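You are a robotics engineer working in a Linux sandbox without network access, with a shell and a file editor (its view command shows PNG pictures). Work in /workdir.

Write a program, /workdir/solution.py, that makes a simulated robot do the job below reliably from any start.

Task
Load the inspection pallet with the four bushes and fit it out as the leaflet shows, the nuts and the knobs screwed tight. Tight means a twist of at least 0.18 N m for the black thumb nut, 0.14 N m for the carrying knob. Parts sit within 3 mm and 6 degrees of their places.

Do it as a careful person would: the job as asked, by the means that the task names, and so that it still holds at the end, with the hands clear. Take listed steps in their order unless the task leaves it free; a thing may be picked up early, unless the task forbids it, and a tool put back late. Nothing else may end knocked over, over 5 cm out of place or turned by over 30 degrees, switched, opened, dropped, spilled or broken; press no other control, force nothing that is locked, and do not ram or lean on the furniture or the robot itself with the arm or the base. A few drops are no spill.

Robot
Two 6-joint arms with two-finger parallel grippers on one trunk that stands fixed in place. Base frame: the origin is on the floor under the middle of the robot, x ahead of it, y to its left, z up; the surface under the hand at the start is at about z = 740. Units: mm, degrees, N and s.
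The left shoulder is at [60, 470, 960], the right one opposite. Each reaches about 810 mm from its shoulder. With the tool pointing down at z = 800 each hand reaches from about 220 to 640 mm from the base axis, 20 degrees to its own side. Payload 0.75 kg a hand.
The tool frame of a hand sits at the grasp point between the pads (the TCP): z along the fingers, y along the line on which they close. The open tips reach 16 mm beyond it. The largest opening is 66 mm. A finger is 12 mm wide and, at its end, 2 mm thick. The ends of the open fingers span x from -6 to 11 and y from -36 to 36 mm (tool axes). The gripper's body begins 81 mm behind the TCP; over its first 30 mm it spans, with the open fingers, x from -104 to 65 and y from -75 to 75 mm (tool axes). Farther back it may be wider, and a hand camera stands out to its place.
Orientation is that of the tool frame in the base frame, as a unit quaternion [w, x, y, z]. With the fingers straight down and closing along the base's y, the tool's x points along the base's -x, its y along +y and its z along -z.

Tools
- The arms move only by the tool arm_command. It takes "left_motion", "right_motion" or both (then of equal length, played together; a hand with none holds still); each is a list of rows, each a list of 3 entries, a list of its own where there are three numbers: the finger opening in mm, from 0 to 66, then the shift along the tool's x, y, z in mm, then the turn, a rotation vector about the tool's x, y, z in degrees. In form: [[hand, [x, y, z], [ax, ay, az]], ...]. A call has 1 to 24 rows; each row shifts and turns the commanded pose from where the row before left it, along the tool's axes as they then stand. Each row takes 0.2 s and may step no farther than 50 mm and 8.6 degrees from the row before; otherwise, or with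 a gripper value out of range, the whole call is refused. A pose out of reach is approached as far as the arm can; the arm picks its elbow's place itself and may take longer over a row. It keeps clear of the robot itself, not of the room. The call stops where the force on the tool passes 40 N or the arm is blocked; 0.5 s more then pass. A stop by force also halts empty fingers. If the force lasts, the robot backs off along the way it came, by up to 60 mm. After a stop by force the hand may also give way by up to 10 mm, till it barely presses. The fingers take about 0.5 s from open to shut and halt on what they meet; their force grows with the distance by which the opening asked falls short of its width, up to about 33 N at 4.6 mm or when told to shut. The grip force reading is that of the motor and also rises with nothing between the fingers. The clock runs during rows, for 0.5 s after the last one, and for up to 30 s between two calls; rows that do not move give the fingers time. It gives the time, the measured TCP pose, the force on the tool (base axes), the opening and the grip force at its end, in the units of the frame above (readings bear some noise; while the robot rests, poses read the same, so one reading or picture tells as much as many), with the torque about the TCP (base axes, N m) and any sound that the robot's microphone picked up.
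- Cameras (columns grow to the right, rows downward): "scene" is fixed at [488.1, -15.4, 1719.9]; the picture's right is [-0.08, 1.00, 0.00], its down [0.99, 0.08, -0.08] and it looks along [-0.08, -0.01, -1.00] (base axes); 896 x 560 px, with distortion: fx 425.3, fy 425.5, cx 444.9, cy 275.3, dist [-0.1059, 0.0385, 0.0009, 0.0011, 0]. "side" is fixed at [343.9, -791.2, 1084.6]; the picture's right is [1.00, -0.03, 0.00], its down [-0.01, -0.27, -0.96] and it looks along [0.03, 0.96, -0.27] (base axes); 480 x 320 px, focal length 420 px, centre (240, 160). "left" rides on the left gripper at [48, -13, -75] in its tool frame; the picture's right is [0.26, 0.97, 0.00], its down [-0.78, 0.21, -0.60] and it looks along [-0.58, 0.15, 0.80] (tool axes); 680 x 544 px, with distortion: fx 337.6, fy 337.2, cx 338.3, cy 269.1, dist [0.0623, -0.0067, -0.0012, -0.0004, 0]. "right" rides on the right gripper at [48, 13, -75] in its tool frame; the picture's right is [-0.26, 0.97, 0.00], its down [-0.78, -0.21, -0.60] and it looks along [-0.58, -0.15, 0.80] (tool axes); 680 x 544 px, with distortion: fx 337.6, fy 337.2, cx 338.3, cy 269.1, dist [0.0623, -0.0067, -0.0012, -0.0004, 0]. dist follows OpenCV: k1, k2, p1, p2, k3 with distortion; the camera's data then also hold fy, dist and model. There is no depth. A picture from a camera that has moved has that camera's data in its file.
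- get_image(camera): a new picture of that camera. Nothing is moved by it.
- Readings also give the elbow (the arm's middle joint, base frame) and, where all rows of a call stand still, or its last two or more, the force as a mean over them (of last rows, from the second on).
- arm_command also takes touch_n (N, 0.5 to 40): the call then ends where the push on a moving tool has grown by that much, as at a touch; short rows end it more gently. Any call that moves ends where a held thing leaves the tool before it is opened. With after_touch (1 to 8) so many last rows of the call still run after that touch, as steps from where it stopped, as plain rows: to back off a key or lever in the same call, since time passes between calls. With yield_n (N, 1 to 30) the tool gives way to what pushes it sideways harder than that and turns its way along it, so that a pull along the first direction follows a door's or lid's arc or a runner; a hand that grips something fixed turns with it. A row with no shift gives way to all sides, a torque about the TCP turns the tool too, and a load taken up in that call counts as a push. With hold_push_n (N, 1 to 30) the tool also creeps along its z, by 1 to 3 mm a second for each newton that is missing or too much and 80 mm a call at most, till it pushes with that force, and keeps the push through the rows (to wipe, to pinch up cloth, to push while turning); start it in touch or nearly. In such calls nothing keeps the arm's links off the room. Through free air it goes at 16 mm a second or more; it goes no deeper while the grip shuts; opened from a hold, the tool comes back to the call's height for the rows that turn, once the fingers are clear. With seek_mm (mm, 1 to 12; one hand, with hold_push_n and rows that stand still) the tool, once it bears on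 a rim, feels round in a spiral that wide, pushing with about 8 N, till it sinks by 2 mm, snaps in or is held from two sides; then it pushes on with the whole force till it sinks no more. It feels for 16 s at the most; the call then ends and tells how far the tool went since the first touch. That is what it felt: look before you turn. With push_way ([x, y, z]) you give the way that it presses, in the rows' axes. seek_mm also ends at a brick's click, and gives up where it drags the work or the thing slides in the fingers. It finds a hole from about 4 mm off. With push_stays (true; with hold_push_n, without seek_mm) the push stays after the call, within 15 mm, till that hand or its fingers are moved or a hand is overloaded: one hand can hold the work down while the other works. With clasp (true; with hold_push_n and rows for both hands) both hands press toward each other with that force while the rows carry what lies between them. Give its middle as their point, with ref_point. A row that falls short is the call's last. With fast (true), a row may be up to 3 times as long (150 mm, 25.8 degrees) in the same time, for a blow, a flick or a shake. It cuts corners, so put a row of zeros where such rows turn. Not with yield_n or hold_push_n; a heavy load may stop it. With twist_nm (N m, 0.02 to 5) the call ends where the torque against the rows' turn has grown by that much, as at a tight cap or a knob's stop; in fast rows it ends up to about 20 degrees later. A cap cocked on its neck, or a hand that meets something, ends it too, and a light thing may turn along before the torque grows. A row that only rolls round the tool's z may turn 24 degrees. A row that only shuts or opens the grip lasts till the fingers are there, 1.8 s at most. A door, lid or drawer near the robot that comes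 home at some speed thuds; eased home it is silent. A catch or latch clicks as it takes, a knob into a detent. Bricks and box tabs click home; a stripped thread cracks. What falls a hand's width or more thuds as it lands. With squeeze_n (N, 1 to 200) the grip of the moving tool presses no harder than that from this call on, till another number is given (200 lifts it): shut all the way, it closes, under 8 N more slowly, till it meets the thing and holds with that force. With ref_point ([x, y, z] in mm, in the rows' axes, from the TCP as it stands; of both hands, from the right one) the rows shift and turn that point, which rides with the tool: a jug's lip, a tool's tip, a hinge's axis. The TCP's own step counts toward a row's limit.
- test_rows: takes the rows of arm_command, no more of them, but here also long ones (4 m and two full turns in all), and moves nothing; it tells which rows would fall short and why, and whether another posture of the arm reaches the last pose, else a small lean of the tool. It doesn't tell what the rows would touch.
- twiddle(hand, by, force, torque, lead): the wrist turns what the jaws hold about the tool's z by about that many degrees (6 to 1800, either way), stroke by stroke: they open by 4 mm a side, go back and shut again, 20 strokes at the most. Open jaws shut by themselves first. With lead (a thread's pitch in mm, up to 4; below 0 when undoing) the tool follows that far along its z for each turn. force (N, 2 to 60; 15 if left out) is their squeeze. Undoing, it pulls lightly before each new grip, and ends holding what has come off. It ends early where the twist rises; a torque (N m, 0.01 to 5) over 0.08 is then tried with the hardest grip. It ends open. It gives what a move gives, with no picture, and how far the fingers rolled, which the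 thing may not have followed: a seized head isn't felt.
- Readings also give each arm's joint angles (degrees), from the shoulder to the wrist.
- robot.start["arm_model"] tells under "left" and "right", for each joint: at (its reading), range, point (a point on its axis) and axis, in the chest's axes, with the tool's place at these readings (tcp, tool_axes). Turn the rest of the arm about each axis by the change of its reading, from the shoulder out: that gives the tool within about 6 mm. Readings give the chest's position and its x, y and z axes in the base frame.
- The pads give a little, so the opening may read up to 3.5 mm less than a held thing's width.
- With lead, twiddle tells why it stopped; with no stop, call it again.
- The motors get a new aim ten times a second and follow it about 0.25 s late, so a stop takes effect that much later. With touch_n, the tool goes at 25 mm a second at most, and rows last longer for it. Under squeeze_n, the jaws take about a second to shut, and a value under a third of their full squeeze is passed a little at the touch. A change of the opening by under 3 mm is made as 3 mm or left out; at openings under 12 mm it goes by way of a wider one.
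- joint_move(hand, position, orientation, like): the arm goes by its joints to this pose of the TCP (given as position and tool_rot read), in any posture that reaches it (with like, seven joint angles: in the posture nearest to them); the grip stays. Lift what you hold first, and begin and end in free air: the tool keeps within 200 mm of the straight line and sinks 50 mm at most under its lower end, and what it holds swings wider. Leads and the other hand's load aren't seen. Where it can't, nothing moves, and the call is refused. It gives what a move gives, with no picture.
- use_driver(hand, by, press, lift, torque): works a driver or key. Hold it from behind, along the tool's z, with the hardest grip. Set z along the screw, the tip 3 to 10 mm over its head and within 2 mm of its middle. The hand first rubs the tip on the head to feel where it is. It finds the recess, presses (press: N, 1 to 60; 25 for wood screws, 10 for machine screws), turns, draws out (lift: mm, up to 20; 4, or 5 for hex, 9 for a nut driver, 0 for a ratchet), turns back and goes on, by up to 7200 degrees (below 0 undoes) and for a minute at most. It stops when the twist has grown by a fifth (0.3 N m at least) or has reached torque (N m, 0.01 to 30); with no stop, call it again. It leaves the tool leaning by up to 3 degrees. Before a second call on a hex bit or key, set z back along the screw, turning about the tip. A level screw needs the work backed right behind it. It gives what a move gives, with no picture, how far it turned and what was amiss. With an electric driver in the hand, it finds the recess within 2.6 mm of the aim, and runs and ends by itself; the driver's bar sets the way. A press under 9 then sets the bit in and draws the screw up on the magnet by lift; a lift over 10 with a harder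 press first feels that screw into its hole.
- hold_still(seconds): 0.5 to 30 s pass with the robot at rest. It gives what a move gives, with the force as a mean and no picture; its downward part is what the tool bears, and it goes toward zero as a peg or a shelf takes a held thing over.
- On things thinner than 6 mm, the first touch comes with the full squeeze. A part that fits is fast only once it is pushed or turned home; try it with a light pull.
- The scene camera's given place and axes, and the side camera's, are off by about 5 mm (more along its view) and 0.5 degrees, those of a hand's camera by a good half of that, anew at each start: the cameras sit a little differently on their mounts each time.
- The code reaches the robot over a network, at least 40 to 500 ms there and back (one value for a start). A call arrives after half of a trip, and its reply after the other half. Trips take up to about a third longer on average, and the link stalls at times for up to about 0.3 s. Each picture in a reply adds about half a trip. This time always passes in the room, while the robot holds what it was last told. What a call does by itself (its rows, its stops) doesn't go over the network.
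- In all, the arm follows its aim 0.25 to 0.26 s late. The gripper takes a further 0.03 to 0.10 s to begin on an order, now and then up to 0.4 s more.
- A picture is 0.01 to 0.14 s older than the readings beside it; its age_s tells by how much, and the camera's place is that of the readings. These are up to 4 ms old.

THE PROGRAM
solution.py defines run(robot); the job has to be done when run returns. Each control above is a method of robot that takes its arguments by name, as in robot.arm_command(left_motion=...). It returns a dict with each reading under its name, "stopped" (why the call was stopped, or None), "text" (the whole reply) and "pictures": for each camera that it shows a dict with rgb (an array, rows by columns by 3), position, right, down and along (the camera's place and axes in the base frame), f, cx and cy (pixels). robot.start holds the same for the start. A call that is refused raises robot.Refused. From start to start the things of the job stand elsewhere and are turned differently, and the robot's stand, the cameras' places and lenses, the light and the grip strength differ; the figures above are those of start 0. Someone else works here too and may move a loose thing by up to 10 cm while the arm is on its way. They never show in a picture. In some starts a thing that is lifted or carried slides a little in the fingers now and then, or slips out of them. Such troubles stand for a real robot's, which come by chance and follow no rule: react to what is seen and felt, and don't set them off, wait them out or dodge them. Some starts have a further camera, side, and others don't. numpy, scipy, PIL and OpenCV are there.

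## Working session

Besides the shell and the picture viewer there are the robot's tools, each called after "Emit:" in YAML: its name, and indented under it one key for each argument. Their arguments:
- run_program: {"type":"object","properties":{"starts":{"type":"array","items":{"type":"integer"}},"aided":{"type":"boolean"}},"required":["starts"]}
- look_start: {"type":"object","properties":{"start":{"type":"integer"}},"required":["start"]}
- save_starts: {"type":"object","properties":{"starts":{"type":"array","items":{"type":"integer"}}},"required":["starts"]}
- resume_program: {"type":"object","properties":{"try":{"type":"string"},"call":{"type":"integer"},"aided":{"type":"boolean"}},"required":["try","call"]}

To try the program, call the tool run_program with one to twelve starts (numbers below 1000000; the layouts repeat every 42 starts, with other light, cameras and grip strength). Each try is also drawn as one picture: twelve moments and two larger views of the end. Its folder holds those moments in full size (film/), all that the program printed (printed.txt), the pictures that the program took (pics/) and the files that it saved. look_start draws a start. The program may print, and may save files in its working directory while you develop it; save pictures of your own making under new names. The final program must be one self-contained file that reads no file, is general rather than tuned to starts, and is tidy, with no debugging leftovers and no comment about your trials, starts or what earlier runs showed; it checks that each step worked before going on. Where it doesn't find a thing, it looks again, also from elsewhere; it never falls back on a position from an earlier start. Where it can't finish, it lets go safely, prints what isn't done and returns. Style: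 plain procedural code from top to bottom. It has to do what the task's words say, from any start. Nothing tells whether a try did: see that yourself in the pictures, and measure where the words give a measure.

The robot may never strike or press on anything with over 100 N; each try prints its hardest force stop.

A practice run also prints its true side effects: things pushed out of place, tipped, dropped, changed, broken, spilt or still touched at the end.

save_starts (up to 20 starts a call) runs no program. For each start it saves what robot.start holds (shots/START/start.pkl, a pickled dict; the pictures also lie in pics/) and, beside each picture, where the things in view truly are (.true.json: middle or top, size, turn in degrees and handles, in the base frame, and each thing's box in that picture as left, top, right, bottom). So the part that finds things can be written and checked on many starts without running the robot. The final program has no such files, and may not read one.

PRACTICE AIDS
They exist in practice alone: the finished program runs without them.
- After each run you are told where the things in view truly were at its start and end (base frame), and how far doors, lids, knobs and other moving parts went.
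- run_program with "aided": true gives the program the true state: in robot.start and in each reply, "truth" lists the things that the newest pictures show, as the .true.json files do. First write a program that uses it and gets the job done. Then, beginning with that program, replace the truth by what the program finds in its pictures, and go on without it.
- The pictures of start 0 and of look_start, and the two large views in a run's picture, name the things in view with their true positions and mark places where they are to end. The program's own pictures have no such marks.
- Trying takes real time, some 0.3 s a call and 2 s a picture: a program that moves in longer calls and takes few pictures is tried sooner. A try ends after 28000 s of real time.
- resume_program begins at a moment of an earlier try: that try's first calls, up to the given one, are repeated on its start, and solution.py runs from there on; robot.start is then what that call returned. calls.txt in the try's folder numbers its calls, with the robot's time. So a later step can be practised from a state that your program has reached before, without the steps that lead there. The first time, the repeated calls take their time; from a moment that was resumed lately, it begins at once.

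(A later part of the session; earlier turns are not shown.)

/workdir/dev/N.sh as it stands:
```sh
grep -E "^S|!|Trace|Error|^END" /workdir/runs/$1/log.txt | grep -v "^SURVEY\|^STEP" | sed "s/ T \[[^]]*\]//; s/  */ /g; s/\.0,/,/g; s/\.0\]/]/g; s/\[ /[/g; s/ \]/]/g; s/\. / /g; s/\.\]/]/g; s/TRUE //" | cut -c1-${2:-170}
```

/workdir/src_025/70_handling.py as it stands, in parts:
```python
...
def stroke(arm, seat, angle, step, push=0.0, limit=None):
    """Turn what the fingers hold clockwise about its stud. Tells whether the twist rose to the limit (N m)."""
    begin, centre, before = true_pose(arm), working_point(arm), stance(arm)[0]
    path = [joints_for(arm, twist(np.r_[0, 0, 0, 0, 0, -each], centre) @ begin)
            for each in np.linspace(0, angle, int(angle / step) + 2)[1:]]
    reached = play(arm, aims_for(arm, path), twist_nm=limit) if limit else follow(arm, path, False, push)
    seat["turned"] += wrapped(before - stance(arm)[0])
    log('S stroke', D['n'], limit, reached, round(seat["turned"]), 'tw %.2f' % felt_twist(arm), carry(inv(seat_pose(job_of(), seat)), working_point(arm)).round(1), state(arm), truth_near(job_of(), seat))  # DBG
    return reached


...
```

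Emit:
run_program:
  starts: [2,35,29,36,4,15,10,22,0,19,28,16]
  aided: true

```text
start 2: the program ran to its end; ended at 777 s after 297 calls; force stops 2, the hardest at 47 N; side effects: ip bush1 is still touched; picture: runs/025_start2/film.png
truly, at the start (base frame, mm): inspection pallet middle [452.0, -228.0, 777.0], turned -88.0 degrees; blue mandrel middle [358.0, -396.0, 764.0], turned 90.0 degrees; turned bush middle [313.0, -208.0, 751.0], turned -64.0 degrees; blue mandrel middle [358.0, -450.0, 764.0], turned 90.0 degrees; turned bush middle [314.0, -119.0, 751.0], turned -17.0 degrees; blue mandrel middle [412.0, -396.0, 764.0], turned 90.0 degrees; turned bush middle [503.0, -64.0, 751.0], turned 93.0 degrees; blue mandrel middle [412.0, -450.0, 764.0], turned 90.0 degrees; turned bush middle [470.0, 22.0, 751.0], turned -118.0 degrees; datum ball middle [466.0, -396.0, 771.0], turned 90.0 degrees; datum ball middle [466.0, -450.0, 771.0], turned 90.0 degrees; datum ball middle [520.0, -396.0, 771.0], turned 90.0 degrees; bridge clamp middle [309.0, 30.0, 745.0], turned 60.0 degrees; bridge clamp middle [353.0, -41.0, 745.0], turned -139.0 degrees; black thumb nut middle [417.0, -56.0, 747.0], turned -21.0 degrees; carrying knob middle [372.0, -536.0, 760.0], turned -126.0 degrees
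truly, at the end (base frame, mm): inspection pallet middle [454.0, -227.0, 777.0], turned -88.0 degrees; blue mandrel middle [418.0, -271.0, 765.0], turned 104.0 degrees; turned bush middle [313.0, -208.0, 751.0], turned -64.0 degrees; blue mandrel middle [490.0, -268.0, 765.0], turned -122.0 degrees; turned bush middle [312.0, -121.0, 808.0], turned -17.0 degrees; blue mandrel middle [389.0, -33.0, 754.0], turned 76.0 degrees; turned bush middle [503.0, -64.0, 751.0], turned 93.0 degrees; blue mandrel middle [399.0, -360.0, 754.0], turned 97.0 degrees; turned bush middle [470.0, 22.0, 751.0], turned -118.0 degrees; datum ball middle [466.0, -396.0, 771.0], turned 90.0 degrees; datum ball middle [466.0, -450.0, 771.0], turned 90.0 degrees; datum ball middle [520.0, -396.0, 771.0], turned 90.0 degrees; bridge clamp middle [309.0, 30.0, 745.0], turned 60.0 degrees; bridge clamp middle [353.0, -41.0, 745.0], turned -139.0 degrees; black thumb nut middle [417.0, -56.0, 747.0], turned -21.0 degrees; carrying knob middle [372.0, -536.0, 760.0], turned -126.0 degrees
Trying again: dropped on purpose.
Trying again: dropped on purpose.
Trying again: dropped on purpose.
Trying again: the mandrel was gone when the fingers closed.
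Trying again: stopped in row 5 (right hand): the held thing left the tool.
Trying again: skipped.
Trying again: dropped on purpose.
Trying again: stopped in row 4 (right hand): the force on the tool passed its limit at 47 N (the readings are from after the stop).
Trying again: stopped in row 9 (right hand): the force on the tool passed its limit at 44 N (the readings are from after the stop).
Trying again: skipped.

start 35: the program ran to its end; ended at 2047 s after 1066 calls; force stops 0; side effects: none; picture: runs/025_start35/film.png
truly, at the start (base frame, mm): inspection pallet middle [459.0, -215.0, 777.0], turned -90.0 degrees; blue mandrel middle [344.0, -411.0, 764.0], turned 89.0 degrees; turned bush middle [371.0, -18.0, 751.0], turned -64.0 degrees; blue mandrel middle [343.0, -465.0, 764.0], turned 89.0 degrees; turned bush middle [484.0, 14.0, 751.0], turned 64.0 degrees; blue mandrel middle [398.0, -412.0, 764.0], turned 89.0 degrees; turned bush middle [472.0, -59.0, 751.0], turned 7.0 degrees; blue mandrel middle [397.0, -466.0, 764.0], turned 89.0 degrees; turned bush middle [279.0, -38.0, 751.0], turned 4.0 degrees; datum ball middle [452.0, -413.0, 771.0], turned 89.0 degrees; datum ball middle [451.0, -467.0, 771.0], turned 89.0 degrees; datum ball middle [505.0, -414.0, 771.0], turned 89.0 degrees; bridge clamp middle [316.0, -118.0, 745.0], turned 68.0 degrees; bridge clamp middle [558.0, -49.0, 745.0], turned 173.0 degrees; black thumb nut middle [349.0, -323.0, 747.0], turned -102.0 degrees; carrying knob middle [351.0, -273.0, 760.0], turned -92.0 degrees
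truly, at the end (base frame, mm): inspection pallet middle [459.0, -215.0, 777.0], turned -90.0 degrees; blue mandrel middle [495.0, -173.0, 765.0], turned 116.0 degrees; turned bush middle [495.0, -257.0, 780.0], turned 81.0 degrees; blue mandrel middle [495.0, -257.0, 765.0], turned 81.0 degrees; turned bush middle [480.0, -71.0, 762.0], turned -2.0 degrees; blue mandrel middle [424.0, -257.0, 765.0], turned 80.0 degrees; turned bush middle [424.0, -173.0, 780.0], turned -2.0 degrees; blue mandrel middle [424.0, -173.0, 765.0], turned 48.0 degrees; turned bush middle [424.0, -257.0, 780.0], turned -29.0 degrees; datum ball middle [451.0, -413.0, 771.0], turned 89.0 degrees; datum ball middle [451.0, -467.0, 771.0], turned 89.0 degrees; datum ball middle [268.0, 31.0, 747.0], turned 121.0 degrees; bridge clamp middle [460.0, -257.0, 796.0], turned 91.0 degrees; bridge clamp middle [460.0, -173.0, 794.0], turned 92.0 degrees; black thumb nut middle [459.0, -257.0, 814.0], turned -92.0 degrees; carrying knob middle [310.0, -775.0, 760.0], turned -6.0 degrees
Trying again: dropped on purpose.
Trying again: dropped on purpose.
Trying again: dropped on purpose.
Trying again: dropped on purpose.
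Trying again: dropped on purpose.
Trying again: dropped on purpose.
Trying again: dropped on purpose.
Trying again: dropped on purpose.
Trying again: no loose bush is seen.
Trying again: no loose bush is seen.
Trying again: no loose bush is seen.
Trying again: no loose bush is seen.
Trying again: no loose bush is seen.
Trying again: skipped.
Trying again: dropped on purpose.
Trying again: dropped on purpose.
Trying again: dropped on purpose.
Trying again: the nut is not where it was put.
Trying again: no loose nut is seen.
Trying again: no loose nut is seen.
Trying again: no loose nut is seen.
Trying again: no loose nut is seen.
Trying again: no loose nut is seen.
Trying again: no loose nut is seen.
Trying again: skipped.
Trying again: dropped on purpose.
Trying again: dropped on purpose.
Trying again: the knob was gone when the fingers closed.
Trying again: skipped.
Trying again: dropped on purpose.

start 29: the program ran to its end; ended at 3383 s after 1820 calls; force stops 1, the hardest at 40 N; side effects: ip mandrel0 on the floor; picture: runs/025_start29/film.png
truly, at the start (base frame, mm): inspection pallet middle [484.0, -183.0, 777.0], turned -87.0 degrees; blue mandrel middle [408.0, -346.0, 764.0], turned 90.0 degrees; turned bush middle [546.0, -16.0, 751.0], turned 18.0 degrees; blue mandrel middle [408.0, -400.0, 764.0], turned 90.0 degrees; turned bush middle [439.0, 81.0, 751.0], turned 126.0 degrees; blue mandrel middle [462.0, -346.0, 764.0], turned 90.0 degrees; turned bush middle [312.0, -1.0, 751.0], turned -74.0 degrees; blue mandrel middle [462.0, -400.0, 764.0], turned 90.0 degrees; turned bush middle [350.0, 77.0, 751.0], turned 86.0 degrees; datum ball middle [516.0, -346.0, 771.0], turned 90.0 degrees; datum ball middle [516.0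, -400.0, 771.0], turned 90.0 degrees; datum ball middle [570.0, -346.0, 771.0], turned 90.0 degrees; bridge clamp middle [441.0, 9.0, 745.0], turned 57.0 degrees; bridge clamp middle [330.0, -439.0, 745.0], turned -119.0 degrees; black thumb nut middle [311.0, -152.0, 747.0], turned 179.0 degrees; carrying knob middle [497.0, -477.0, 760.0], turned -146.0 degrees
truly, at the end (base frame, mm): inspection pallet middle [420.0, -197.0, 777.0], turned -108.0 degrees; blue mandrel middle [156.0, -353.0, 14.0], turned -140.0 degrees; turned bush middle [399.0, -146.0, 780.0], turned 8.0 degrees; blue mandrel middle [398.0, -146.0, 765.0], turned 31.0 degrees; turned bush middle [373.0, -225.0, 780.0], turned 51.0 degrees; blue mandrel middle [468.0, -168.0, 765.0], turned -128.0 degrees; turned bush middle [358.0, -124.0, 762.0], turned -108.0 degrees; blue mandrel middle [373.0, -226.0, 765.0], turned 82.0 degrees; turned bush middle [444.0, -250.0, 772.0], turned 54.0 degrees; datum ball middle [514.0, -350.0, 771.0], turned 92.0 degrees; datum ball middle [563.0, -459.0, 747.0], turned -70.0 degrees; datum ball middle [568.0, -349.0, 771.0], turned 92.0 degrees; bridge clamp middle [433.0, -157.0, 794.0], turned -111.0 degrees; bridge clamp middle [407.0, -236.0, 794.0], turned -108.0 degrees; black thumb nut middle [433.0, -157.0, 814.0], turned -141.0 degrees; carrying knob middle [451.0, -101.0, 788.0], turned 149.0 degrees
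Trying again: dropped on purpose.
Trying again: the mandrel was gone when the fingers closed.
Trying again: dropped on purpose.
Trying again: the mandrel is not where it was.
Trying again: the mandrel is not where it was put.
Trying again: dropped on purpose.
Trying again: no loose mandrel is seen.
Trying again: no loose mandrel is seen.
Trying again: no loose mandrel is seen.
Trying again: no loose mandrel is seen.
Trying again: no loose mandrel is seen.
Trying again: no loose mandrel is seen.
Trying again: skipped.
Trying again: dropped on purpose.
Trying again: the bush is not where it was.
Trying again: the bush is not where it was.
Trying again: the bush is not where it was.
Trying again: the bush does not go in.
Trying again: the bush is not where it was put.
Trying again: skipped.
Trying again: dropped on purpose.
Trying again: dropped on purpose.
Trying again: dropped on purpose.
Trying again: dropped on purpose.
Trying again: the clamp is not where it was put.
Trying again: the clamp is not where it was.
Trying again: skipped.
Trying again: dropped on purpose.
Trying again: dropped on purpose.
Trying again: dropped on purpose.
Trying again: the nut is not where it was put.
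Trying again: no loose nut is seen.
Trying again: no loose nut is seen.
Trying again: no loose nut is seen.
Trying again: no loose nut is seen.
Trying again: skipped.
Trying again: dropped on purpose.
Trying again: dropped on purpose.
Trying again: dropped on purpose.
Trying again: stopped in row 6 (right hand): the force on the tool passed its limit at 40 N (the readings are from after the stop).

start 36: the program ran to its end; ended at 421 s after 121 calls; force stops 2, the hardest at 51 N; side effects: none; picture: runs/025_start36/film.png
truly, at the start (base frame, mm): inspection pallet middle [478.0, -182.0, 777.0], turned -88.0 degrees; blue mandrel middle [339.0, -366.0, 764.0], turned 97.0 degrees; turned bush middle [399.0, 10.0, 751.0], turned -131.0 degrees; blue mandrel middle [345.0, -420.0, 764.0], turned 97.0 degrees; turned bush middle [477.0, 68.0, 751.0], turned -128.0 degrees; blue mandrel middle [392.0, -360.0, 764.0], turned 97.0 degrees; turned bush middle [304.0, 15.0, 751.0], turned 110.0 degrees; blue mandrel middle [399.0, -413.0, 764.0], turned 97.0 degrees; turned bush middle [554.0, 25.0, 751.0], turned -32.0 degrees; datum ball middle [446.0, -353.0, 771.0], turned 97.0 degrees; datum ball middle [452.0, -407.0, 771.0], turned 97.0 degrees; datum ball middle [499.0, -347.0, 771.0], turned 97.0 degrees; bridge clamp middle [399.0, 88.0, 745.0], turned 15.0 degrees; bridge clamp middle [329.0, -236.0, 745.0], turned 64.0 degrees; black thumb nut middle [356.0, -146.0, 747.0], turned -70.0 degrees; carrying knob middle [390.0, -522.0, 760.0], turned 0.0 degrees
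truly, at the end (base frame, mm): inspection pallet middle [478.0, -182.0, 777.0], turned -88.0 degrees; blue mandrel middle [333.0, -369.0, 771.0], turned 103.0 degrees; turned bush middle [399.0, 10.0, 751.0], turned -131.0 degrees; blue mandrel middle [344.0, -420.0, 764.0], turned 97.0 degrees; turned bush middle [477.0, 68.0, 751.0], turned -128.0 degrees; blue mandrel middle [391.0, -360.0, 764.0], turned 97.0 degrees; turned bush middle [304.0, 15.0, 751.0], turned 110.0 degrees; blue mandrel middle [398.0, -413.0, 764.0], turned 97.0 degrees; turned bush middle [554.0, 25.0, 751.0], turned -32.0 degrees; datum ball middle [445.0, -353.0, 771.0], turned 97.0 degrees; datum ball middle [451.0, -407.0, 771.0], turned 97.0 degrees; datum ball middle [499.0, -346.0, 771.0], turned 94.0 degrees; bridge clamp middle [399.0, 88.0, 745.0], turned 15.0 degrees; bridge clamp middle [329.0, -236.0, 745.0], turned 64.0 degrees; black thumb nut middle [356.0, -146.0, 747.0], turned -70.0 degrees; carrying knob middle [390.0, -522.0, 760.0], turned 0.0 degrees
Trying again: dropped on purpose.
Trying again: stopped in row 9 (right hand): the force on the tool passed its limit at 40 N (the readings are from after the stop).
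Trying again: the mandrel is not where it was.
Trying again: skipped.
Trying again: stopped in row 6 (right hand): the force on the tool passed its limit at 51 N (the readings are from after the stop).

start 4: the program ran to its end; ended at 2660 s after 1401 calls; force stops 0; side effects: none; picture: runs/025_start4/film.png
truly, at the start (base frame, mm): inspection pallet middle [578.0, -122.0, 777.0], turned -99.0 degrees; blue mandrel middle [448.0, -311.0, 764.0], turned 91.0 degrees; turned bush middle [624.0, 50.0, 751.0], turned 86.0 degrees; blue mandrel middle [449.0, -365.0, 764.0], turned 91.0 degrees; turned bush middle [412.0, 124.0, 751.0], turned 178.0 degrees; blue mandrel middle [502.0, -310.0, 764.0], turned 91.0 degrees; turned bush middle [502.0, 71.0, 751.0], turned -68.0 degrees; blue mandrel middle [503.0, -364.0, 764.0], turned 91.0 degrees; turned bush middle [626.0, 128.0, 751.0], turned 99.0 degrees; datum ball middle [556.0, -310.0, 771.0], turned 91.0 degrees; datum ball middle [557.0, -364.0, 771.0], turned 91.0 degrees; datum ball middle [610.0, -309.0, 771.0], turned 91.0 degrees; bridge clamp middle [374.0, -155.0, 745.0], turned 20.0 degrees; bridge clamp middle [442.0, -28.0, 745.0], turned -47.0 degrees; black thumb nut middle [444.0, -208.0, 747.0], turned -153.0 degrees; carrying knob middle [421.0, 67.0, 760.0], turned 102.0 degrees
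truly, at the end (base frame, mm): inspection pallet middle [527.0, -141.0, 777.0], turned -72.0 degrees; blue mandrel middle [506.0, -191.0, 765.0], turned 120.0 degrees; turned bush middle [548.0, -90.0, 780.0], turned 169.0 degrees; blue mandrel middle [549.0, -90.0, 765.0], turned -165.0 degrees; turned bush middle [574.0, -169.0, 780.0], turned 144.0 degrees; blue mandrel middle [574.0, -169.0, 765.0], turned 146.0 degrees; turned bush middle [506.0, -191.0, 780.0], turned -97.0 degrees; blue mandrel middle [480.0, -112.0, 765.0], turned -169.0 degrees; turned bush middle [480.0, -111.0, 780.0], turned 62.0 degrees; datum ball middle [508.0, -252.0, 772.0], turned 100.0 degrees; datum ball middle [446.0, -62.0, 772.0], turned 125.0 degrees; datum ball middle [545.0, -30.0, 772.0], turned 116.0 degrees; bridge clamp middle [513.0, -101.0, 796.0], turned 108.0 degrees; bridge clamp middle [539.0, -181.0, 796.0], turned -69.0 degrees; black thumb nut middle [528.0, -186.0, 811.0], turned -127.0 degrees; carrying knob middle [496.0, -45.0, 781.0], turned 173.0 degrees
Trying again: the nut is not where it was put.
Trying again: the nut is not where it was.
Trying again: the nut is not where it was.
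Trying again: the nut is not where it was.
Trying again: the nut is not where it was put.
Trying again: no loose nut is seen.
Trying again: no loose nut is seen.
Trying again: no loose nut is seen.
Trying again: no loose nut is seen.
Trying again: skipped.
Trying again: no loose nut is seen.
Trying again: no loose nut is seen.
Trying again: no loose nut is seen.
Trying again: no loose nut is seen.
Trying again: no loose nut is seen.
Trying again: no loose nut is seen.
Trying again: no loose nut is seen.
Trying again: no loose nut is seen.
Trying again: no loose nut is seen.
Trying again: skipped.

start 15: the program ran to its end; ended at 2823 s after 1336 calls; force stops 0; side effects: none; picture: runs/025_start15/film.png
truly, at the start (base frame, mm): inspection pallet middle [505.0, -129.0, 777.0], turned -88.0 degrees; blue mandrel middle [398.0, -300.0, 764.0], turned 85.0 degrees; turned bush middle [462.0, 67.0, 751.0], turned -99.0 degrees; blue mandrel middle [393.0, -354.0, 764.0], turned 85.0 degrees; turned bush middle [606.0, 130.0, 751.0], turned -86.0 degrees; blue mandrel middle [451.0, -304.0, 764.0], turned 85.0 degrees; turned bush middle [542.0, 65.0, 751.0], turned 99.0 degrees; blue mandrel middle [447.0, -358.0, 764.0], turned 85.0 degrees; turned bush middle [360.0, 80.0, 751.0], turned 35.0 degrees; datum ball middle [505.0, -309.0, 771.0], turned 85.0 degrees; datum ball middle [501.0, -362.0, 771.0], turned 85.0 degrees; datum ball middle [559.0, -313.0, 771.0], turned 85.0 degrees; bridge clamp middle [380.0, -111.0, 745.0], turned 112.0 degrees; bridge clamp middle [618.0, 23.0, 745.0], turned -14.0 degrees; black thumb nut middle [346.0, -194.0, 747.0], turned 41.0 degrees; carrying knob middle [626.0, -37.0, 760.0], turned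 77.0 degrees
truly, at the end (base frame, mm): inspection pallet middle [489.0, -134.0, 777.0], turned -81.0 degrees; blue mandrel middle [531.0, -170.0, 765.0], turned 88.0 degrees; turned bush middle [516.0, -87.0, 780.0], turned -125.0 degrees; blue mandrel middle [447.0, -98.0, 766.0], turned 96.0 degrees; turned bush middle [447.0, -97.0, 780.0], turned -129.0 degrees; blue mandrel middle [517.0, -87.0, 765.0], turned 128.0 degrees; turned bush middle [461.0, -181.0, 780.0], turned 58.0 degrees; blue mandrel middle [461.0, -181.0, 765.0], turned 103.0 degrees; turned bush middle [530.0, -170.0, 780.0], turned 13.0 degrees; datum ball middle [454.0, -241.0, 772.0], turned 96.0 degrees; datum ball middle [422.0, -43.0, 772.0], turned 122.0 degrees; datum ball middle [525.0, -27.0, 772.0], turned 131.0 degrees; bridge clamp middle [496.0, -175.0, 796.0], turned 99.0 degrees; bridge clamp middle [482.0, -92.0, 796.0], turned -81.0 degrees; black thumb nut middle [496.0, -175.0, 808.0], turned -89.0 degrees; carrying knob middle [473.0, -34.0, 781.0], turned 137.0 degrees
Trying again: stopped in row 8 (right hand): the held thing left the tool.

start 10: the program ran to its end; ended at 3227 s after 1500 calls; force stops 0; side effects: none; picture: runs/025_start10/film.png
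truly, at the start (base frame, mm): inspection pallet middle [522.0, -62.0, 777.0], turned -94.0 degrees; blue mandrel middle [438.0, -243.0, 764.0], turned 84.0 degrees; turned bush middle [422.0, 154.0, 751.0], turned 97.0 degrees; blue mandrel middle [432.0, -297.0, 764.0], turned 84.0 degrees; turned bush middle [581.0, 177.0, 751.0], turned -57.0 degrees; blue mandrel middle [491.0, -249.0, 764.0], turned 84.0 degrees; turned bush middle [512.0, 112.0, 751.0], turned 87.0 degrees; blue mandrel middle [486.0, -303.0, 764.0], turned 84.0 degrees; turned bush middle [315.0, 165.0, 751.0], turned -6.0 degrees; datum ball middle [545.0, -255.0, 771.0], turned 84.0 degrees; datum ball middle [539.0, -308.0, 771.0], turned 84.0 degrees; datum ball middle [599.0, -260.0, 771.0], turned 84.0 degrees; bridge clamp middle [385.0, 3.0, 745.0], turned 26.0 degrees; bridge clamp middle [299.0, -55.0, 745.0], turned -178.0 degrees; black thumb nut middle [363.0, -289.0, 747.0], turned -56.0 degrees; carrying knob middle [440.0, -385.0, 760.0], turned -9.0 degrees
truly, at the end (base frame, mm): inspection pallet middle [489.0, -69.0, 777.0], turned -92.0 degrees; blue mandrel middle [525.0, -28.0, 765.0], turned 154.0 degrees; turned bush middle [525.0, -28.0, 780.0], turned -153.0 degrees; blue mandrel middle [453.0, -110.0, 765.0], turned 74.0 degrees; turned bush middle [455.0, -26.0, 780.0], turned -76.0 degrees; blue mandrel middle [524.0, -112.0, 765.0], turned 36.0 degrees; turned bush middle [453.0, -110.0, 780.0], turned 124.0 degrees; blue mandrel middle [455.0, -26.0, 765.0], turned 49.0 degrees; turned bush middle [524.0, -112.0, 780.0], turned -75.0 degrees; datum ball middle [440.0, 33.0, 772.0], turned 84.0 degrees; datum ball middle [434.0, -167.0, 772.0], turned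 84.0 degrees; datum ball middle [544.0, 29.0, 772.0], turned 170.0 degrees; bridge clamp middle [487.0, -111.0, 796.0], turned 89.0 degrees; bridge clamp middle [490.0, -27.0, 796.0], turned -92.0 degrees; black thumb nut middle [490.0, -27.0, 808.0], turned -155.0 degrees; carrying knob middle [486.0, -170.0, 781.0], turned 41.0 degrees

start 22: the program ran to its end; ended at 2899 s after 1430 calls; force stops 0; side effects: none; picture: runs/025_start22/film.png
truly, at the start (base frame, mm): inspection pallet middle [519.0, -64.0, 777.0], turned -95.0 degrees; blue mandrel middle [447.0, -232.0, 764.0], turned 82.0 degrees; turned bush middle [429.0, 106.0, 751.0], turned 90.0 degrees; blue mandrel middle [439.0, -285.0, 764.0], turned 82.0 degrees; turned bush middle [521.0, 136.0, 751.0], turned -59.0 degrees; blue mandrel middle [500.0, -239.0, 764.0], turned 82.0 degrees; turned bush middle [682.0, 181.0, 751.0], turned -154.0 degrees; blue mandrel middle [493.0, -293.0, 764.0], turned 82.0 degrees; turned bush middle [392.0, 167.0, 751.0], turned -87.0 degrees; datum ball middle [554.0, -247.0, 771.0], turned 82.0 degrees; datum ball middle [546.0, -300.0, 771.0], turned 82.0 degrees; datum ball middle [607.0, -254.0, 771.0], turned 82.0 degrees; bridge clamp middle [319.0, 103.0, 745.0], turned -21.0 degrees; bridge clamp middle [387.0, -35.0, 745.0], turned 139.0 degrees; black thumb nut middle [451.0, 188.0, 747.0], turned -81.0 degrees; carrying knob middle [362.0, 43.0, 760.0], turned 98.0 degrees
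truly, at the end (base frame, mm): inspection pallet middle [475.0, -78.0, 777.0], turned -78.0 degrees; blue mandrel middle [500.0, -29.0, 766.0], turned 168.0 degrees; turned bush middle [519.0, -110.0, 780.0], turned 59.0 degrees; blue mandrel middle [448.0, -126.0, 765.0], turned 85.0 degrees; turned bush middle [432.0, -44.0, 780.0], turned -84.0 degrees; blue mandrel middle [431.0, -44.0, 765.0], turned 89.0 degrees; turned bush middle [500.0, -29.0, 780.0], turned -168.0 degrees; blue mandrel middle [518.0, -111.0, 765.0], turned 86.0 degrees; turned bush middle [449.0, -125.0, 780.0], turned -82.0 degrees; datum ball middle [445.0, -186.0, 772.0], turned 93.0 degrees; datum ball middle [403.0, 10.0, 772.0], turned 115.0 degrees; datum ball middle [505.0, 31.0, 772.0], turned 76.0 degrees; bridge clamp middle [483.0, -118.0, 796.0], turned -78.0 degrees; bridge clamp middle [465.0, -36.0, 796.0], turned -78.0 degrees; black thumb nut middle [466.0, -36.0, 808.0], turned -178.0 degrees; carrying knob middle [454.0, 21.0, 781.0], turned 123.0 degrees
Trying again: the bush is not where it was.
Trying again: the nut is not where it was put.
Trying again: no loose nut is seen.
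Trying again: the nut is not where it was.
Trying again: the nut is not where it was.
Trying again: the nut is not where it was.
Trying again: the nut is not where it was.
Trying again: no loose nut is seen.
Trying again: no loose nut is seen.
Trying again: no loose nut is seen.
Trying again: no loose nut is seen.
Trying again: skipped.

start 0: the program ran to its end; ended at 2423 s after 1298 calls; force stops 0; side effects: none; picture: runs/025_start0/film.png
truly, at the start (base frame, mm): inspection pallet middle [487.0, -18.0, 777.0], turned 98.0 degrees; blue mandrel middle [387.0, -194.0, 764.0], turned 82.0 degrees; turned bush middle [389.0, 148.0, 751.0], turned 93.0 degrees; blue mandrel middle [379.0, -248.0, 764.0], turned 82.0 degrees; turned bush middle [376.0, 222.0, 751.0], turned -68.0 degrees; blue mandrel middle [440.0, -202.0, 764.0], turned 82.0 degrees; turned bush middle [521.0, 160.0, 751.0], turned 101.0 degrees; blue mandrel middle [433.0, -255.0, 764.0], turned 82.0 degrees; turned bush middle [549.0, 242.0, 751.0], turned -167.0 degrees; datum ball middle [494.0, -209.0, 771.0], turned 82.0 degrees; datum ball middle [486.0, -263.0, 771.0], turned 82.0 degrees; datum ball middle [547.0, -217.0, 771.0], turned 82.0 degrees; bridge clamp middle [322.0, -63.0, 745.0], turned 11.0 degrees; bridge clamp middle [451.0, 176.0, 745.0], turned -135.0 degrees; black thumb nut middle [310.0, 5.0, 747.0], turned 141.0 degrees; carrying knob middle [320.0, 147.0, 760.0], turned -72.0 degrees
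truly, at the end (base frame, mm): inspection pallet middle [474.0, -9.0, 777.0], turned 101.0 degrees; blue mandrel middle [501.0, 39.0, 765.0], turned 167.0 degrees; turned bush middle [516.0, -43.0, 780.0], turned 16.0 degrees; blue mandrel middle [448.0, -57.0, 766.0], turned 77.0 degrees; turned bush middle [448.0, -57.0, 780.0], turned 21.0 degrees; blue mandrel middle [431.0, 25.0, 765.0], turned 52.0 degrees; turned bush middle [500.0, 39.0, 780.0], turned 113.0 degrees; blue mandrel middle [517.0, -43.0, 765.0], turned 6.0 degrees; turned bush middle [431.0, 26.0, 780.0], turned -178.0 degrees; datum ball middle [506.0, 99.0, 772.0], turned 62.0 degrees; datum ball middle [442.0, -117.0, 772.0], turned 99.0 degrees; datum ball middle [545.0, -97.0, 772.0], turned 93.0 degrees; bridge clamp middle [483.0, -50.0, 796.0], turned -77.0 degrees; bridge clamp middle [466.0, 32.0, 796.0], turned -79.0 degrees; black thumb nut middle [466.0, 32.0, 808.0], turned 139.0 degrees; carrying knob middle [455.0, 90.0, 781.0], turned -35.0 degrees
Trying again: the clamp is not where it was.

start 19: the program ran to its end; ended at 2783 s after 1529 calls; force stops 0; side effects: none; picture: runs/025_start19/film.png
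truly, at the start (base frame, mm): inspection pallet middle [509.0, 35.0, 777.0], turned -90.0 degrees; blue mandrel middle [434.0, -160.0, 764.0], turned 92.0 degrees; turned bush middle [424.0, 226.0, 751.0], turned 178.0 degrees; blue mandrel middle [436.0, -214.0, 764.0], turned 92.0 degrees; turned bush middle [350.0, 259.0, 751.0], turned -53.0 degrees; blue mandrel middle [488.0, -158.0, 764.0], turned 92.0 degrees; turned bush middle [514.0, 211.0, 751.0], turned 90.0 degrees; blue mandrel middle [490.0, -212.0, 764.0], turned 92.0 degrees; turned bush middle [648.0, 232.0, 751.0], turned 79.0 degrees; datum ball middle [542.0, -156.0, 771.0], turned 92.0 degrees; datum ball middle [544.0, -210.0, 771.0], turned 92.0 degrees; datum ball middle [596.0, -154.0, 771.0], turned 92.0 degrees; bridge clamp middle [349.0, 84.0, 745.0], turned -17.0 degrees; bridge clamp middle [381.0, -3.0, 745.0], turned -78.0 degrees; black thumb nut middle [585.0, 197.0, 747.0], turned -3.0 degrees; carrying knob middle [380.0, 158.0, 760.0], turned -172.0 degrees
truly, at the end (base frame, mm): inspection pallet middle [503.0, 33.0, 777.0], turned -90.0 degrees; blue mandrel middle [538.0, -9.0, 765.0], turned -24.0 degrees; turned bush middle [467.0, 74.0, 780.0], turned 171.0 degrees; blue mandrel middle [467.0, 75.0, 765.0], turned 52.0 degrees; turned bush middle [537.0, -9.0, 780.0], turned 58.0 degrees; blue mandrel middle [538.0, 74.0, 765.0], turned 135.0 degrees; turned bush middle [537.0, 74.0, 780.0], turned 120.0 degrees; blue mandrel middle [467.0, -9.0, 765.0], turned 110.0 degrees; turned bush middle [468.0, -9.0, 780.0], turned 54.0 degrees; datum ball middle [451.0, 133.0, 772.0], turned 41.0 degrees; datum ball middle [555.0, 133.0, 772.0], turned 159.0 degrees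; datum ball middle [451.0, -67.0, 772.0], turned 105.0 degrees; bridge clamp middle [503.0, 75.0, 796.0], turned -89.0 degrees; bridge clamp middle [504.0, -9.0, 796.0], turned -88.0 degrees; black thumb nut middle [503.0, 75.0, 808.0], turned -84.0 degrees; carrying knob middle [503.0, 134.0, 781.0], turned -144.0 degrees

start 28: the program ran to its end; ended at 2014 s after 1135 calls; force stops 0; side effects: none; picture: runs/025_start28/film.png
truly, at the start (base frame, mm): inspection pallet middle [501.0, -178.0, 777.0], turned -84.0 degrees; blue mandrel middle [408.0, -346.0, 764.0], turned 90.0 degrees; turned bush middle [668.0, 91.0, 751.0], turned -71.0 degrees; blue mandrel middle [408.0, -400.0, 764.0], turned 90.0 degrees; turned bush middle [392.0, 57.0, 751.0], turned 161.0 degrees; blue mandrel middle [462.0, -346.0, 764.0], turned 90.0 degrees; turned bush middle [351.0, -102.0, 751.0], turned 176.0 degrees; blue mandrel middle [462.0, -400.0, 764.0], turned 90.0 degrees; turned bush middle [468.0, -6.0, 751.0], turned 92.0 degrees; datum ball middle [516.0, -346.0, 771.0], turned 90.0 degrees; datum ball middle [516.0, -400.0, 771.0], turned 90.0 degrees; datum ball middle [570.0, -346.0, 771.0], turned 90.0 degrees; bridge clamp middle [322.0, 4.0, 745.0], turned 147.0 degrees; bridge clamp middle [564.0, 29.0, 745.0], turned 125.0 degrees; black thumb nut middle [330.0, -338.0, 747.0], turned -132.0 degrees; carrying knob middle [326.0, -478.0, 760.0], turned 32.0 degrees
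truly, at the end (base frame, mm): inspection pallet middle [494.0, -180.0, 777.0], turned -81.0 degrees; blue mandrel middle [453.0, -144.0, 765.0], turned 103.0 degrees; turned bush middle [454.0, -144.0, 780.0], turned -65.0 degrees; blue mandrel middle [536.0, -216.0, 765.0], turned 168.0 degrees; turned bush middle [523.0, -133.0, 780.0], turned 141.0 degrees; blue mandrel middle [523.0, -133.0, 765.0], turned 101.0 degrees; turned bush middle [467.0, -226.0, 780.0], turned 156.0 degrees; blue mandrel middle [466.0, -227.0, 765.0], turned 104.0 degrees; turned bush middle [537.0, -216.0, 780.0], turned 74.0 degrees; datum ball middle [459.0, -287.0, 772.0], turned 100.0 degrees; datum ball middle [427.0, -89.0, 772.0], turned 127.0 degrees; datum ball middle [530.0, -73.0, 772.0], turned 117.0 degrees; bridge clamp middle [502.0, -221.0, 796.0], turned 100.0 degrees; bridge clamp middle [488.0, -139.0, 796.0], turned 99.0 degrees; black thumb nut middle [501.0, -221.0, 808.0], turned -101.0 degrees; carrying knob middle [511.0, -279.0, 781.0], turned 77.0 degrees
Trying again: stopped in row 11 (right hand): the held thing left the tool.

start 16: the program ran to its end; ended at 2707 s after 1334 calls; force stops 0; side effects: none; picture: runs/025_start16/film.png
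truly, at the start (base frame, mm): inspection pallet middle [539.0, -117.0, 777.0], turned -81.0 degrees; blue mandrel middle [409.0, -286.0, 764.0], turned 83.0 degrees; turned bush middle [343.0, 104.0, 751.0], turned 17.0 degrees; blue mandrel middle [402.0, -340.0, 764.0], turned 83.0 degrees; turned bush middle [512.0, 59.0, 751.0], turned -162.0 degrees; blue mandrel middle [462.0, -293.0, 764.0], turned 83.0 degrees; turned bush middle [443.0, 61.0, 751.0], turned -11.0 degrees; blue mandrel middle [456.0, -346.0, 764.0], turned 83.0 degrees; turned bush middle [600.0, 113.0, 751.0], turned 71.0 degrees; datum ball middle [516.0, -299.0, 771.0], turned 83.0 degrees; datum ball middle [509.0, -353.0, 771.0], turned 83.0 degrees; datum ball middle [569.0, -306.0, 771.0], turned 83.0 degrees; bridge clamp middle [337.0, -242.0, 745.0], turned 34.0 degrees; bridge clamp middle [610.0, 49.0, 745.0], turned 75.0 degrees; black thumb nut middle [506.0, -480.0, 747.0], turned 175.0 degrees; carrying knob middle [366.0, -419.0, 760.0], turned -3.0 degrees
truly, at the end (base frame, mm): inspection pallet middle [512.0, -134.0, 777.0], turned -86.0 degrees; blue mandrel middle [545.0, -90.0, 765.0], turned -3.0 degrees; turned bush middle [478.0, -179.0, 780.0], turned -17.0 degrees; blue mandrel middle [479.0, -179.0, 765.0], turned 83.0 degrees; turned bush middle [545.0, -90.0, 780.0], turned 152.0 degrees; blue mandrel middle [550.0, -173.0, 765.0], turned 75.0 degrees; turned bush middle [549.0, -173.0, 780.0], turned -38.0 degrees; blue mandrel middle [473.0, -95.0, 765.0], turned 100.0 degrees; turned bush middle [474.0, -94.0, 780.0], turned 29.0 degrees; datum ball middle [468.0, -237.0, 772.0], turned 91.0 degrees; datum ball middle [453.0, -38.0, 772.0], turned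 126.0 degrees; datum ball middle [556.0, -31.0, 772.0], turned 68.0 degrees; bridge clamp middle [515.0, -176.0, 796.0], turned -85.0 degrees; bridge clamp middle [509.0, -93.0, 796.0], turned 95.0 degrees; black thumb nut middle [509.0, -92.0, 814.0], turned 110.0 degrees; carrying knob middle [519.0, -235.0, 781.0], turned 39.0 degrees
Trying again: stopped in row 13 (right hand): the held thing left the tool.
Trying again: the nut is not where it was put.
Trying again: no loose nut is seen.
Trying again: no loose nut is seen.
Trying again: no loose nut is seen.
Trying again: no loose nut is seen.
Trying again: no loose nut is seen.
Trying again: no loose nut is seen.
Trying again: no loose nut is seen.
Trying again: no loose nut is seen.
Trying again: skipped.
```

```bash
cd /workdir; grep -h "^END" runs/025_*/log.txt; bash dev/N.sh 025_start10 200 | sed 's/ F \[[^]]*\]//' | sed -n '/nut/,$p' | awk 'NR<=95' | sed 's/S stroke//; s/None None//; s/tilt None//' | cut -c1-130
```

```text
END 1298 sim 2423 real 4305
END 1500 sim 3227 real 5478
END 1336 sim 2823 real 4653
END 1334 sim 2707 real 4407
END 1529 sim 2783 real 5183
END 297 sim 777 real 984
END 1430 sim 2899 real 4546
END 1135 sim 2014 real 3458
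END 1820 sim 3383 real 4329
END 1065 sim 2047 real 2575
END 121 sim 421 real 599
END 1401 sim 2660 real 4067
SPLAN 360 nut 26 right cost 14 lean 8 take 49 put 60 [365 -116 740] 0 -> [42 0 40] 0 0.6s
S put 381 nut [0 0 0] above 3.8 [0 0.9 -10] yaw -180 tilt 0 pal 522 -62 -94
 382  14 tw -0.01 [0.5 1.1 4] g 24.8/33 [0 0.9 -10] yaw -180 tilt 0 pal 522 -62 -94
 383  27 tw -0.02 [0.6 0.6 4.1] g 24.8/33 [0 0.9 -10] yaw -180 tilt 0 pal 522 -62 -94
 384  41 tw -0.02 [0.9 0.4 3.9] g 24.8/33 [0 0.9 -10] yaw -180 tilt 0 pal 522 -62 -94
S done 388 nut 22 [-0.06 -0.27 5.31] [0 0.9 -10] yaw -180 tilt 0 pal 522 -62 -94
s right 12 165.0
 404  96 tw -0.03 [-1.6 -1.6 13.8] g 24.8/33 [-0.9 -0.1 -10] yaw -180 tilt 0 pal 521 -63 -94
 405  151 tw -0.07 [-3 -0.6 13.5] g 24.8/33 [-0.9 -0.1 -10] yaw -180 tilt 0 pal 521 -63 -94
 406  206 tw 0.03 [-3.2 0.3 13.3] g 24.8/34 [0.1 -0.1 -10] yaw -180 tilt 0 pal 521 -63 -94
 421  262 tw -0.05 [-4.3 -3 10.9] g 24.8/33 [0.2 -0.3 -10] yaw -180 tilt 0 pal 519 -64 -95
 422  317 tw -0.05 [-5.8 -1.7 10.6] g 24.8/33 [1.3 -1.2 -10] yaw -180 tilt 0 pal 519 -64 -95
 423  372 tw 0.01 [-5.6 0.2 10.3] g 24.8/33 [1.3 -1.2 -10] yaw -180 tilt 0 pal 519 -64 -95
 438  427 tw -0.05 [-3.2 -2.3 9.8] g 24.8/33 [0.3 -0.6 -10] yaw -180 tilt 0 pal 518 -65 -96
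 439  483 tw -0.04 [-5.2 -1.9 9.1] g 24.8/33 [0.3 -0.6 -10] yaw -180 tilt 0 pal 517 -66 -96
 440  538 tw 0.02 [-4.9 -0.8 8.9] g 24.8/34 [0.3 -0.6 -10] yaw -180 tilt 0 pal 517 -66 -96
 449  593 tw 0.04 [-2.1 -1.1 12] g 24.8/33 [0.3 -0.6 -10] yaw 179 tilt 0 pal 516 -66 -96
 450  648 tw -0.05 [-3.7 -0.9 11.7] g 24.8/33 [0.4 -1.6 -10] yaw 179 tilt 0 pal 516 -67 -96
 451  704 tw -0.02 [-4.3 -0.1 11.3] g 24.8/33 [0.4 -1.6 -10] yaw 179 tilt 0 pal 516 -67 -96
 466  759 tw 0.01 [-3.8 -2.6 9.1] g 24.8/33 [-0.7 0 -10] yaw -180 tilt 0 pal 514 -68 -97
 467  814 tw -0.03 [-7 -2.4 8.7] g 24.8/33 [-0.6 -0.2 -10] yaw -180 tilt 0 pal 513 -69 -98
 468  869 tw 0.03 [-6.7 -0.6 8.4] g 24.8/33 [-0.6 -0.2 -10] yaw -180 tilt 0 pal 513 -69 -98
 480  924 tw -0.00 [-2.2 -1.6 10.9] g 24.8/33 [0.4 -0.1 -10] yaw -180 tilt 0 pal 513 -69 -98
 481  979 tw -0.03 [-4.2 -1.1 10.8] g 24.8/34 [0.4 -0.1 -10] yaw -180 tilt 0 pal 512 -69 -98
 482  1035 tw 0.04 [-4.4 -0 10.4] g 24.8/33 [0.4 -0.1 -10] yaw -180 tilt 0 pal 512 -69 -98
 491  1090 tw -0.01 [-2 -0.5 12.8] g 24.8/33 [0.4 -0.1 -10] yaw -180 tilt 0 pal 512 -69 -98
 492  1145 tw -0.04 [-3.3 -0.2 12.7] g 24.8/34 [-0.6 -0.2 -10] yaw -180 tilt 0 pal 512 -70 -98
 493  1200 tw 0.05 [-3.6 0.5 12.2] g 24.8/33 [-0.6 -0.2 -10] yaw -180 tilt 0 pal 512 -70 -98
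 504  1255 tw -0.05 [-1.8 -0.5 11.9] g 24.8/33 [-0.6 -0.2 -10] yaw -180 tilt 0 pal 512 -70 -98
 505  1311 tw -0.08 [-3.6 -0.9 11.8] g 24.8/33 [-0.6 0.5 -10] yaw -180 tilt 0 pal 511 -71 -99
 506  1366 tw -0.01 [-4.4 -0.6 11.3] g 24.8/32 [-0.6 0.5 -10] yaw -180 tilt 0 pal 511 -71 -99
 515  1421 tw -0.05 [-2 -0.9 10.3] g 24.8/33 [-0.4 -0.5 -10] yaw -180 tilt 0 pal 511 -71 -99
 516  1477 tw -0.08 [-3.1 0.1 10.4] g 24.8/33 [-0.6 0.5 -10] yaw -180 tilt 0 pal 510 -71 -99
 517  1532 tw -0.03 [-3.5 1 9.8] g 24.8/33 [-0.6 0.5 -10] yaw -180 tilt 0 pal 510 -71 -99
 527  1588 tw -0.02 [-2.2 -1.5 12] g 24.8/33 [-0.6 0.5 -10] yaw -180 tilt 0 pal 510 -71 -99
 528  1643 tw -0.06 [-4.5 -0.7 11.6] g 24.8/33 [-0.6 0.5 -10] yaw -180 tilt 0 pal 509 -72 -99
 529  1698 tw -0.03 [-5.1 0.9 11.2] g 24.8/34 [-0.6 0.5 -10] yaw -180 tilt 0 pal 509 -72 -99
 541  1753 tw -0.04 [-2.5 -1.5 10.4] g 24.8/33 [-0.4 -0.5 -10] yaw -180 tilt 0 pal 509 -72 -99
 542  1808 tw -0.01 [-4.9 -0.8 10.1] g 24.8/33 [0.7 -1.3 -10] yaw 179 tilt 0 pal 509 -72 -99
 543  1863 tw -0.02 [-5.1 0.9 9.7] g 24.8/33 [0.7 -1.3 -10] yaw 179 tilt 0 pal 509 -72 -99
 550  1919 tw -0.04 [-2.2 -1.4 11] g 24.8/33 [0.7 -1.3 -10] yaw 179 tilt 0 pal 509 -72 -99
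 551  1974 tw -0.05 [-3.6 -0 11] g 24.8/33 [0.7 -1.3 -10] yaw 179 tilt 0 pal 509 -72 -99
 552  2029 tw 0.06 [-3.8 1.3 10.5] g 24.8/33 [0.7 -1.3 -10] yaw 179 tilt 0 pal 509 -72 -99
 561  2084 tw -0.05 [-2.3 -0.8 8.3] g 24.8/33 [-0.4 -0.5 -10] yaw 179 tilt 0 pal 508 -73 -99
 562  2139 tw 0.01 [-4.4 -0.4 8.1] g 24.8/33 [-0.2 -0.8 -10] yaw -180 tilt 0 pal 508 -73 -100
 573 0.099 False 2192 tw 0.13 [-3 -0.3 9.8] g 24.8/33 [0.8 -0.6 -10] yaw 179 tilt 0 pal 506 -74 -100
 583 0.099 True 2195 tw -0.03 [-1.2 0.2 9] g 24.4/33 [0.6 0.4 -10] yaw 179 tilt 0 pal 506 -74 -100
S deep right 0 10.874568359245234
 594 0.27 False 2214 tw 0.26 [-2.4 -0.3 -5.2] g 22.8/34 [0.6 0.4 -10] yaw -180 tilt 0 pal 506 -74 -100
 602 0.27 True 2231 tw -0.03 [-1.4 -0.3 -6] g 22.4/33 [0.6 0.4 -10] yaw -180 tilt 0 pal 506 -74 -100
 613 0.27 True 2232 tw -0.02 [-0.9 -0.7 -3.8] g 23.4/33 [0.6 0.4 -10] yaw -180 tilt 0 pal 506 -74 -100
SPLAN 615 nut 26 right cost 26 lean 20 take 124 put 65 [343 -283 740] 0 -> [-42 0 40] 0 0.1s
S put 640 nut [0 0 0] above 4.0 [-0.8 0.6 6] yaw -12 tilt 0 cl 89 pal 506 -75 -100
 641  14 tw -0.02 [-0.2 2.2 4.4] g 24.8/33 [-0.8 0.6 6] yaw -26 tilt 0 cl 89 pal 506 -75 -100
 642  27 tw -0.03 [-0 1.8 4] g 24.8/33 [-0.6 -0.4 6] yaw -39 tilt 0 cl 89 pal 506 -75 -100
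 643  41 tw -0.10 [0.1 1.3 4.1] g 24.8/33 [-0.6 -0.4 6] yaw -53 tilt 0 cl 89 pal 506 -75 -100
S done 647 nut 22 [0.41 0.15 4.34] [-0.6 -0.4 6] yaw -53 tilt 0 cl 89 pal 506 -75 -100
s right 24 105.0
 655  67 tw 0.02 [-0.9 -0 14.3] g 24.4/33 [-0.8 0.6 6] yaw -80 tilt 0 cl 89 pal 506 -75 -100
 656  93 tw 0.03 [-0.9 0.3 14.1] g 24.4/33 [-0.6 -0.4 6] yaw -106 tilt 0 cl 89 pal 506 -75 -100
 657  120 tw -0.06 [-0.9 0.4 13.9] g 24.4/33 [-0.6 -0.4 5] yaw -132 tilt 0 cl 89 pal 506 -75 -100
 658  146 tw 0.01 [-1.4 0.3 13.7] g 24.4/33 [-0.6 -0.4 5] yaw -159 tilt 0 cl 89 pal 506 -75 -100
 666  172 tw -0.00 [-0.5 -0.1 12.8] g 24.8/33 [-0.6 -0.4 5] yaw 175 tilt 0 cl 89 pal 506 -75 -100
 667  198 tw -0.00 [-1 -0 12.8] g 24.8/33 [-0.6 -0.4 5] yaw 149 tilt 0 cl 89 pal 506 -75 -100
 668  225 tw -0.08 [-1.1 0.1 12.5] g 24.8/32 [-0.6 -0.4 5] yaw 122 tilt 0 cl 89 pal 506 -75 -100
 669  251 tw -0.02 [-1.5 0.4 12.3] g 24.8/33 [-0.6 -0.4 5] yaw 96 tilt 0 cl 89 pal 506 -75 -100
 676  277 tw -0.01 [-0.1 0.8 13.9] g 24.8/33 [0.2 0.8 5] yaw 68 tilt 0 cl 89 pal 506 -74 -100
 677  303 tw -0.02 [-0.2 0.7 14.1] g 24.8/33 [0.2 0.8 5] yaw 41 tilt 0 cl 89 pal 506 -74 -100
 678  329 tw 0.03 [-0.6 0.6 14.2] g 24.8/33 [0.2 0.8 5] yaw 15 tilt 0 cl 89 pal 506 -74 -100
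 679  355 tw 0.01 [-0.7 0.6 13.5] g 24.8/33 [0.2 0.8 5] yaw -11 tilt 0 cl 89 pal 506 -74 -100
 688  382 tw -0.07 [-0.4 0.5 13] g 24.4/33 [0.2 0.8 5] yaw -38 tilt 0 cl 89 pal 506 -74 -100
 689  408 tw 0.01 [-0.5 0.7 12.6] g 24.8/33 [0.2 0.8 5] yaw -64 tilt 0 cl 89 pal 506 -74 -100
 690  434 tw -0.00 [-0.8 0.8 12.6] g 24.8/32 [0.2 0.8 5] yaw -90 tilt 0 cl 89 pal 506 -74 -100
 691  460 tw 0.00 [-0.8 0.6 12.7] g 24.8/34 [0.2 0.8 5] yaw -116 tilt 0 cl 89 pal 506 -74 -100
 700  486 tw -0.03 [-0.8 0.3 11.5] g 24.8/33 [0.2 0.8 4] yaw -143 tilt 0 cl 89 pal 506 -74 -100
 701  512 tw 0.03 [-0.7 0.6 11.4] g 24.8/33 [0.2 0.8 4] yaw -169 tilt 0 cl 89 pal 506 -74 -100
 702  538 tw -0.02 [-1.2 0.3 11.2] g 24.8/33 [0.2 0.8 4] yaw 165 tilt 0 cl 89 pal 506 -74 -100
 703  564 tw 0.05 [-2 0.4 11.1] g 24.8/33 [0.2 0.8 4] yaw 140 tilt 0 cl 89 pal 506 -74 -100
 710  590 tw -0.01 [-0.5 0.4 13.5] g 24.8/32 [0.2 0.8 4] yaw 113 tilt 0 cl 89 pal 506 -74 -100
 711  617 tw 0.01 [-0.9 0.5 13.5] g 24.4/33 [0.2 0.8 4] yaw 87 tilt 0 cl 89 pal 506 -74 -100
 712  642 tw 0.10 [-0.7 0.5 13.2] g 24.4/33 [0.2 0.8 4] yaw 61 tilt 0 cl 89 pal 506 -74 -100
 713  668 tw 0.05 [-1.1 0.3 13] g 24.8/33 [0.4 -0.2 4] yaw 35 tilt 0 cl 89 pal 506 -74 -100
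 720  695 tw -0.03 [-0.7 0.3 12.7] g 24.4/33 [0.4 -0.2 4] yaw 8 tilt 0 cl 89 pal 506 -74 -100
 721  721 tw -0.00 [-0.7 0.3 12.9] g 24.4/33 [0.4 -0.2 4] yaw -18 tilt 0 cl 89 pal 506 -74 -100
 722  747 tw 0.01 [-1.2 0.5 12.7] g 24.4/33 [0.4 -0.2 4] yaw -43 tilt 0 cl 89 pal 506 -74 -100
 723  773 tw 0.09 [-1.9 -0 12.7] g 24.4/33 [0.4 -0.2 4] yaw -69 tilt 0 cl 89 pal 506 -74 -100
 733  799 tw 0.03 [-0.4 0.3 11.1] g 24.8/32 [0.2 0.8 4] yaw -96 tilt 0 cl 89 pal 506 -74 -100
 734  825 tw -0.02 [-0.8 0.5 10.9] g 24.8/33 [0.2 0.8 4] yaw -122 tilt 0 cl 89 pal 506 -74 -100
 735  851 tw 0.08 [-0.8 0.5 10.9] g 24.8/33 [0.2 0.8 3] yaw -148 tilt 0 cl 89 pal 506 -74 -100
 736  877 tw 0.09 [-1.4 0.5 10.8] g 24.8/33 [0.2 0.8 3] yaw -174 tilt 0 cl 89 pal 506 -74 -100
 744  904 tw -0.02 [-0.2 2 14.2] g 24.4/33 [0.2 0.8 3] yaw 157 tilt 0 cl 89 pal 506 -74 -100
 745  930 tw -0.03 [0.2 1.6 13.9] g 24.4/32 [0.2 0.8 3] yaw 130 tilt 0 cl 89 pal 506 -74 -100
 746  956 tw 0.09 [0.9 1.2 13.8] g 24.4/33 [0.2 0.8 3] yaw 104 tilt 0 cl 89 pal 506 -74 -100
 747  983 tw 0.04 [0.6 0.3 13.5] g 24.4/33 [0.2 0.8 3] yaw 78 tilt 0 cl 89 pal 506 -74 -100
 754  1009 tw -0.01 [0.1 -0.2 12.3] g 24.8/33 [0.2 0.8 3] yaw 50 tilt 0 cl 89 pal 506 -74 -100
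```

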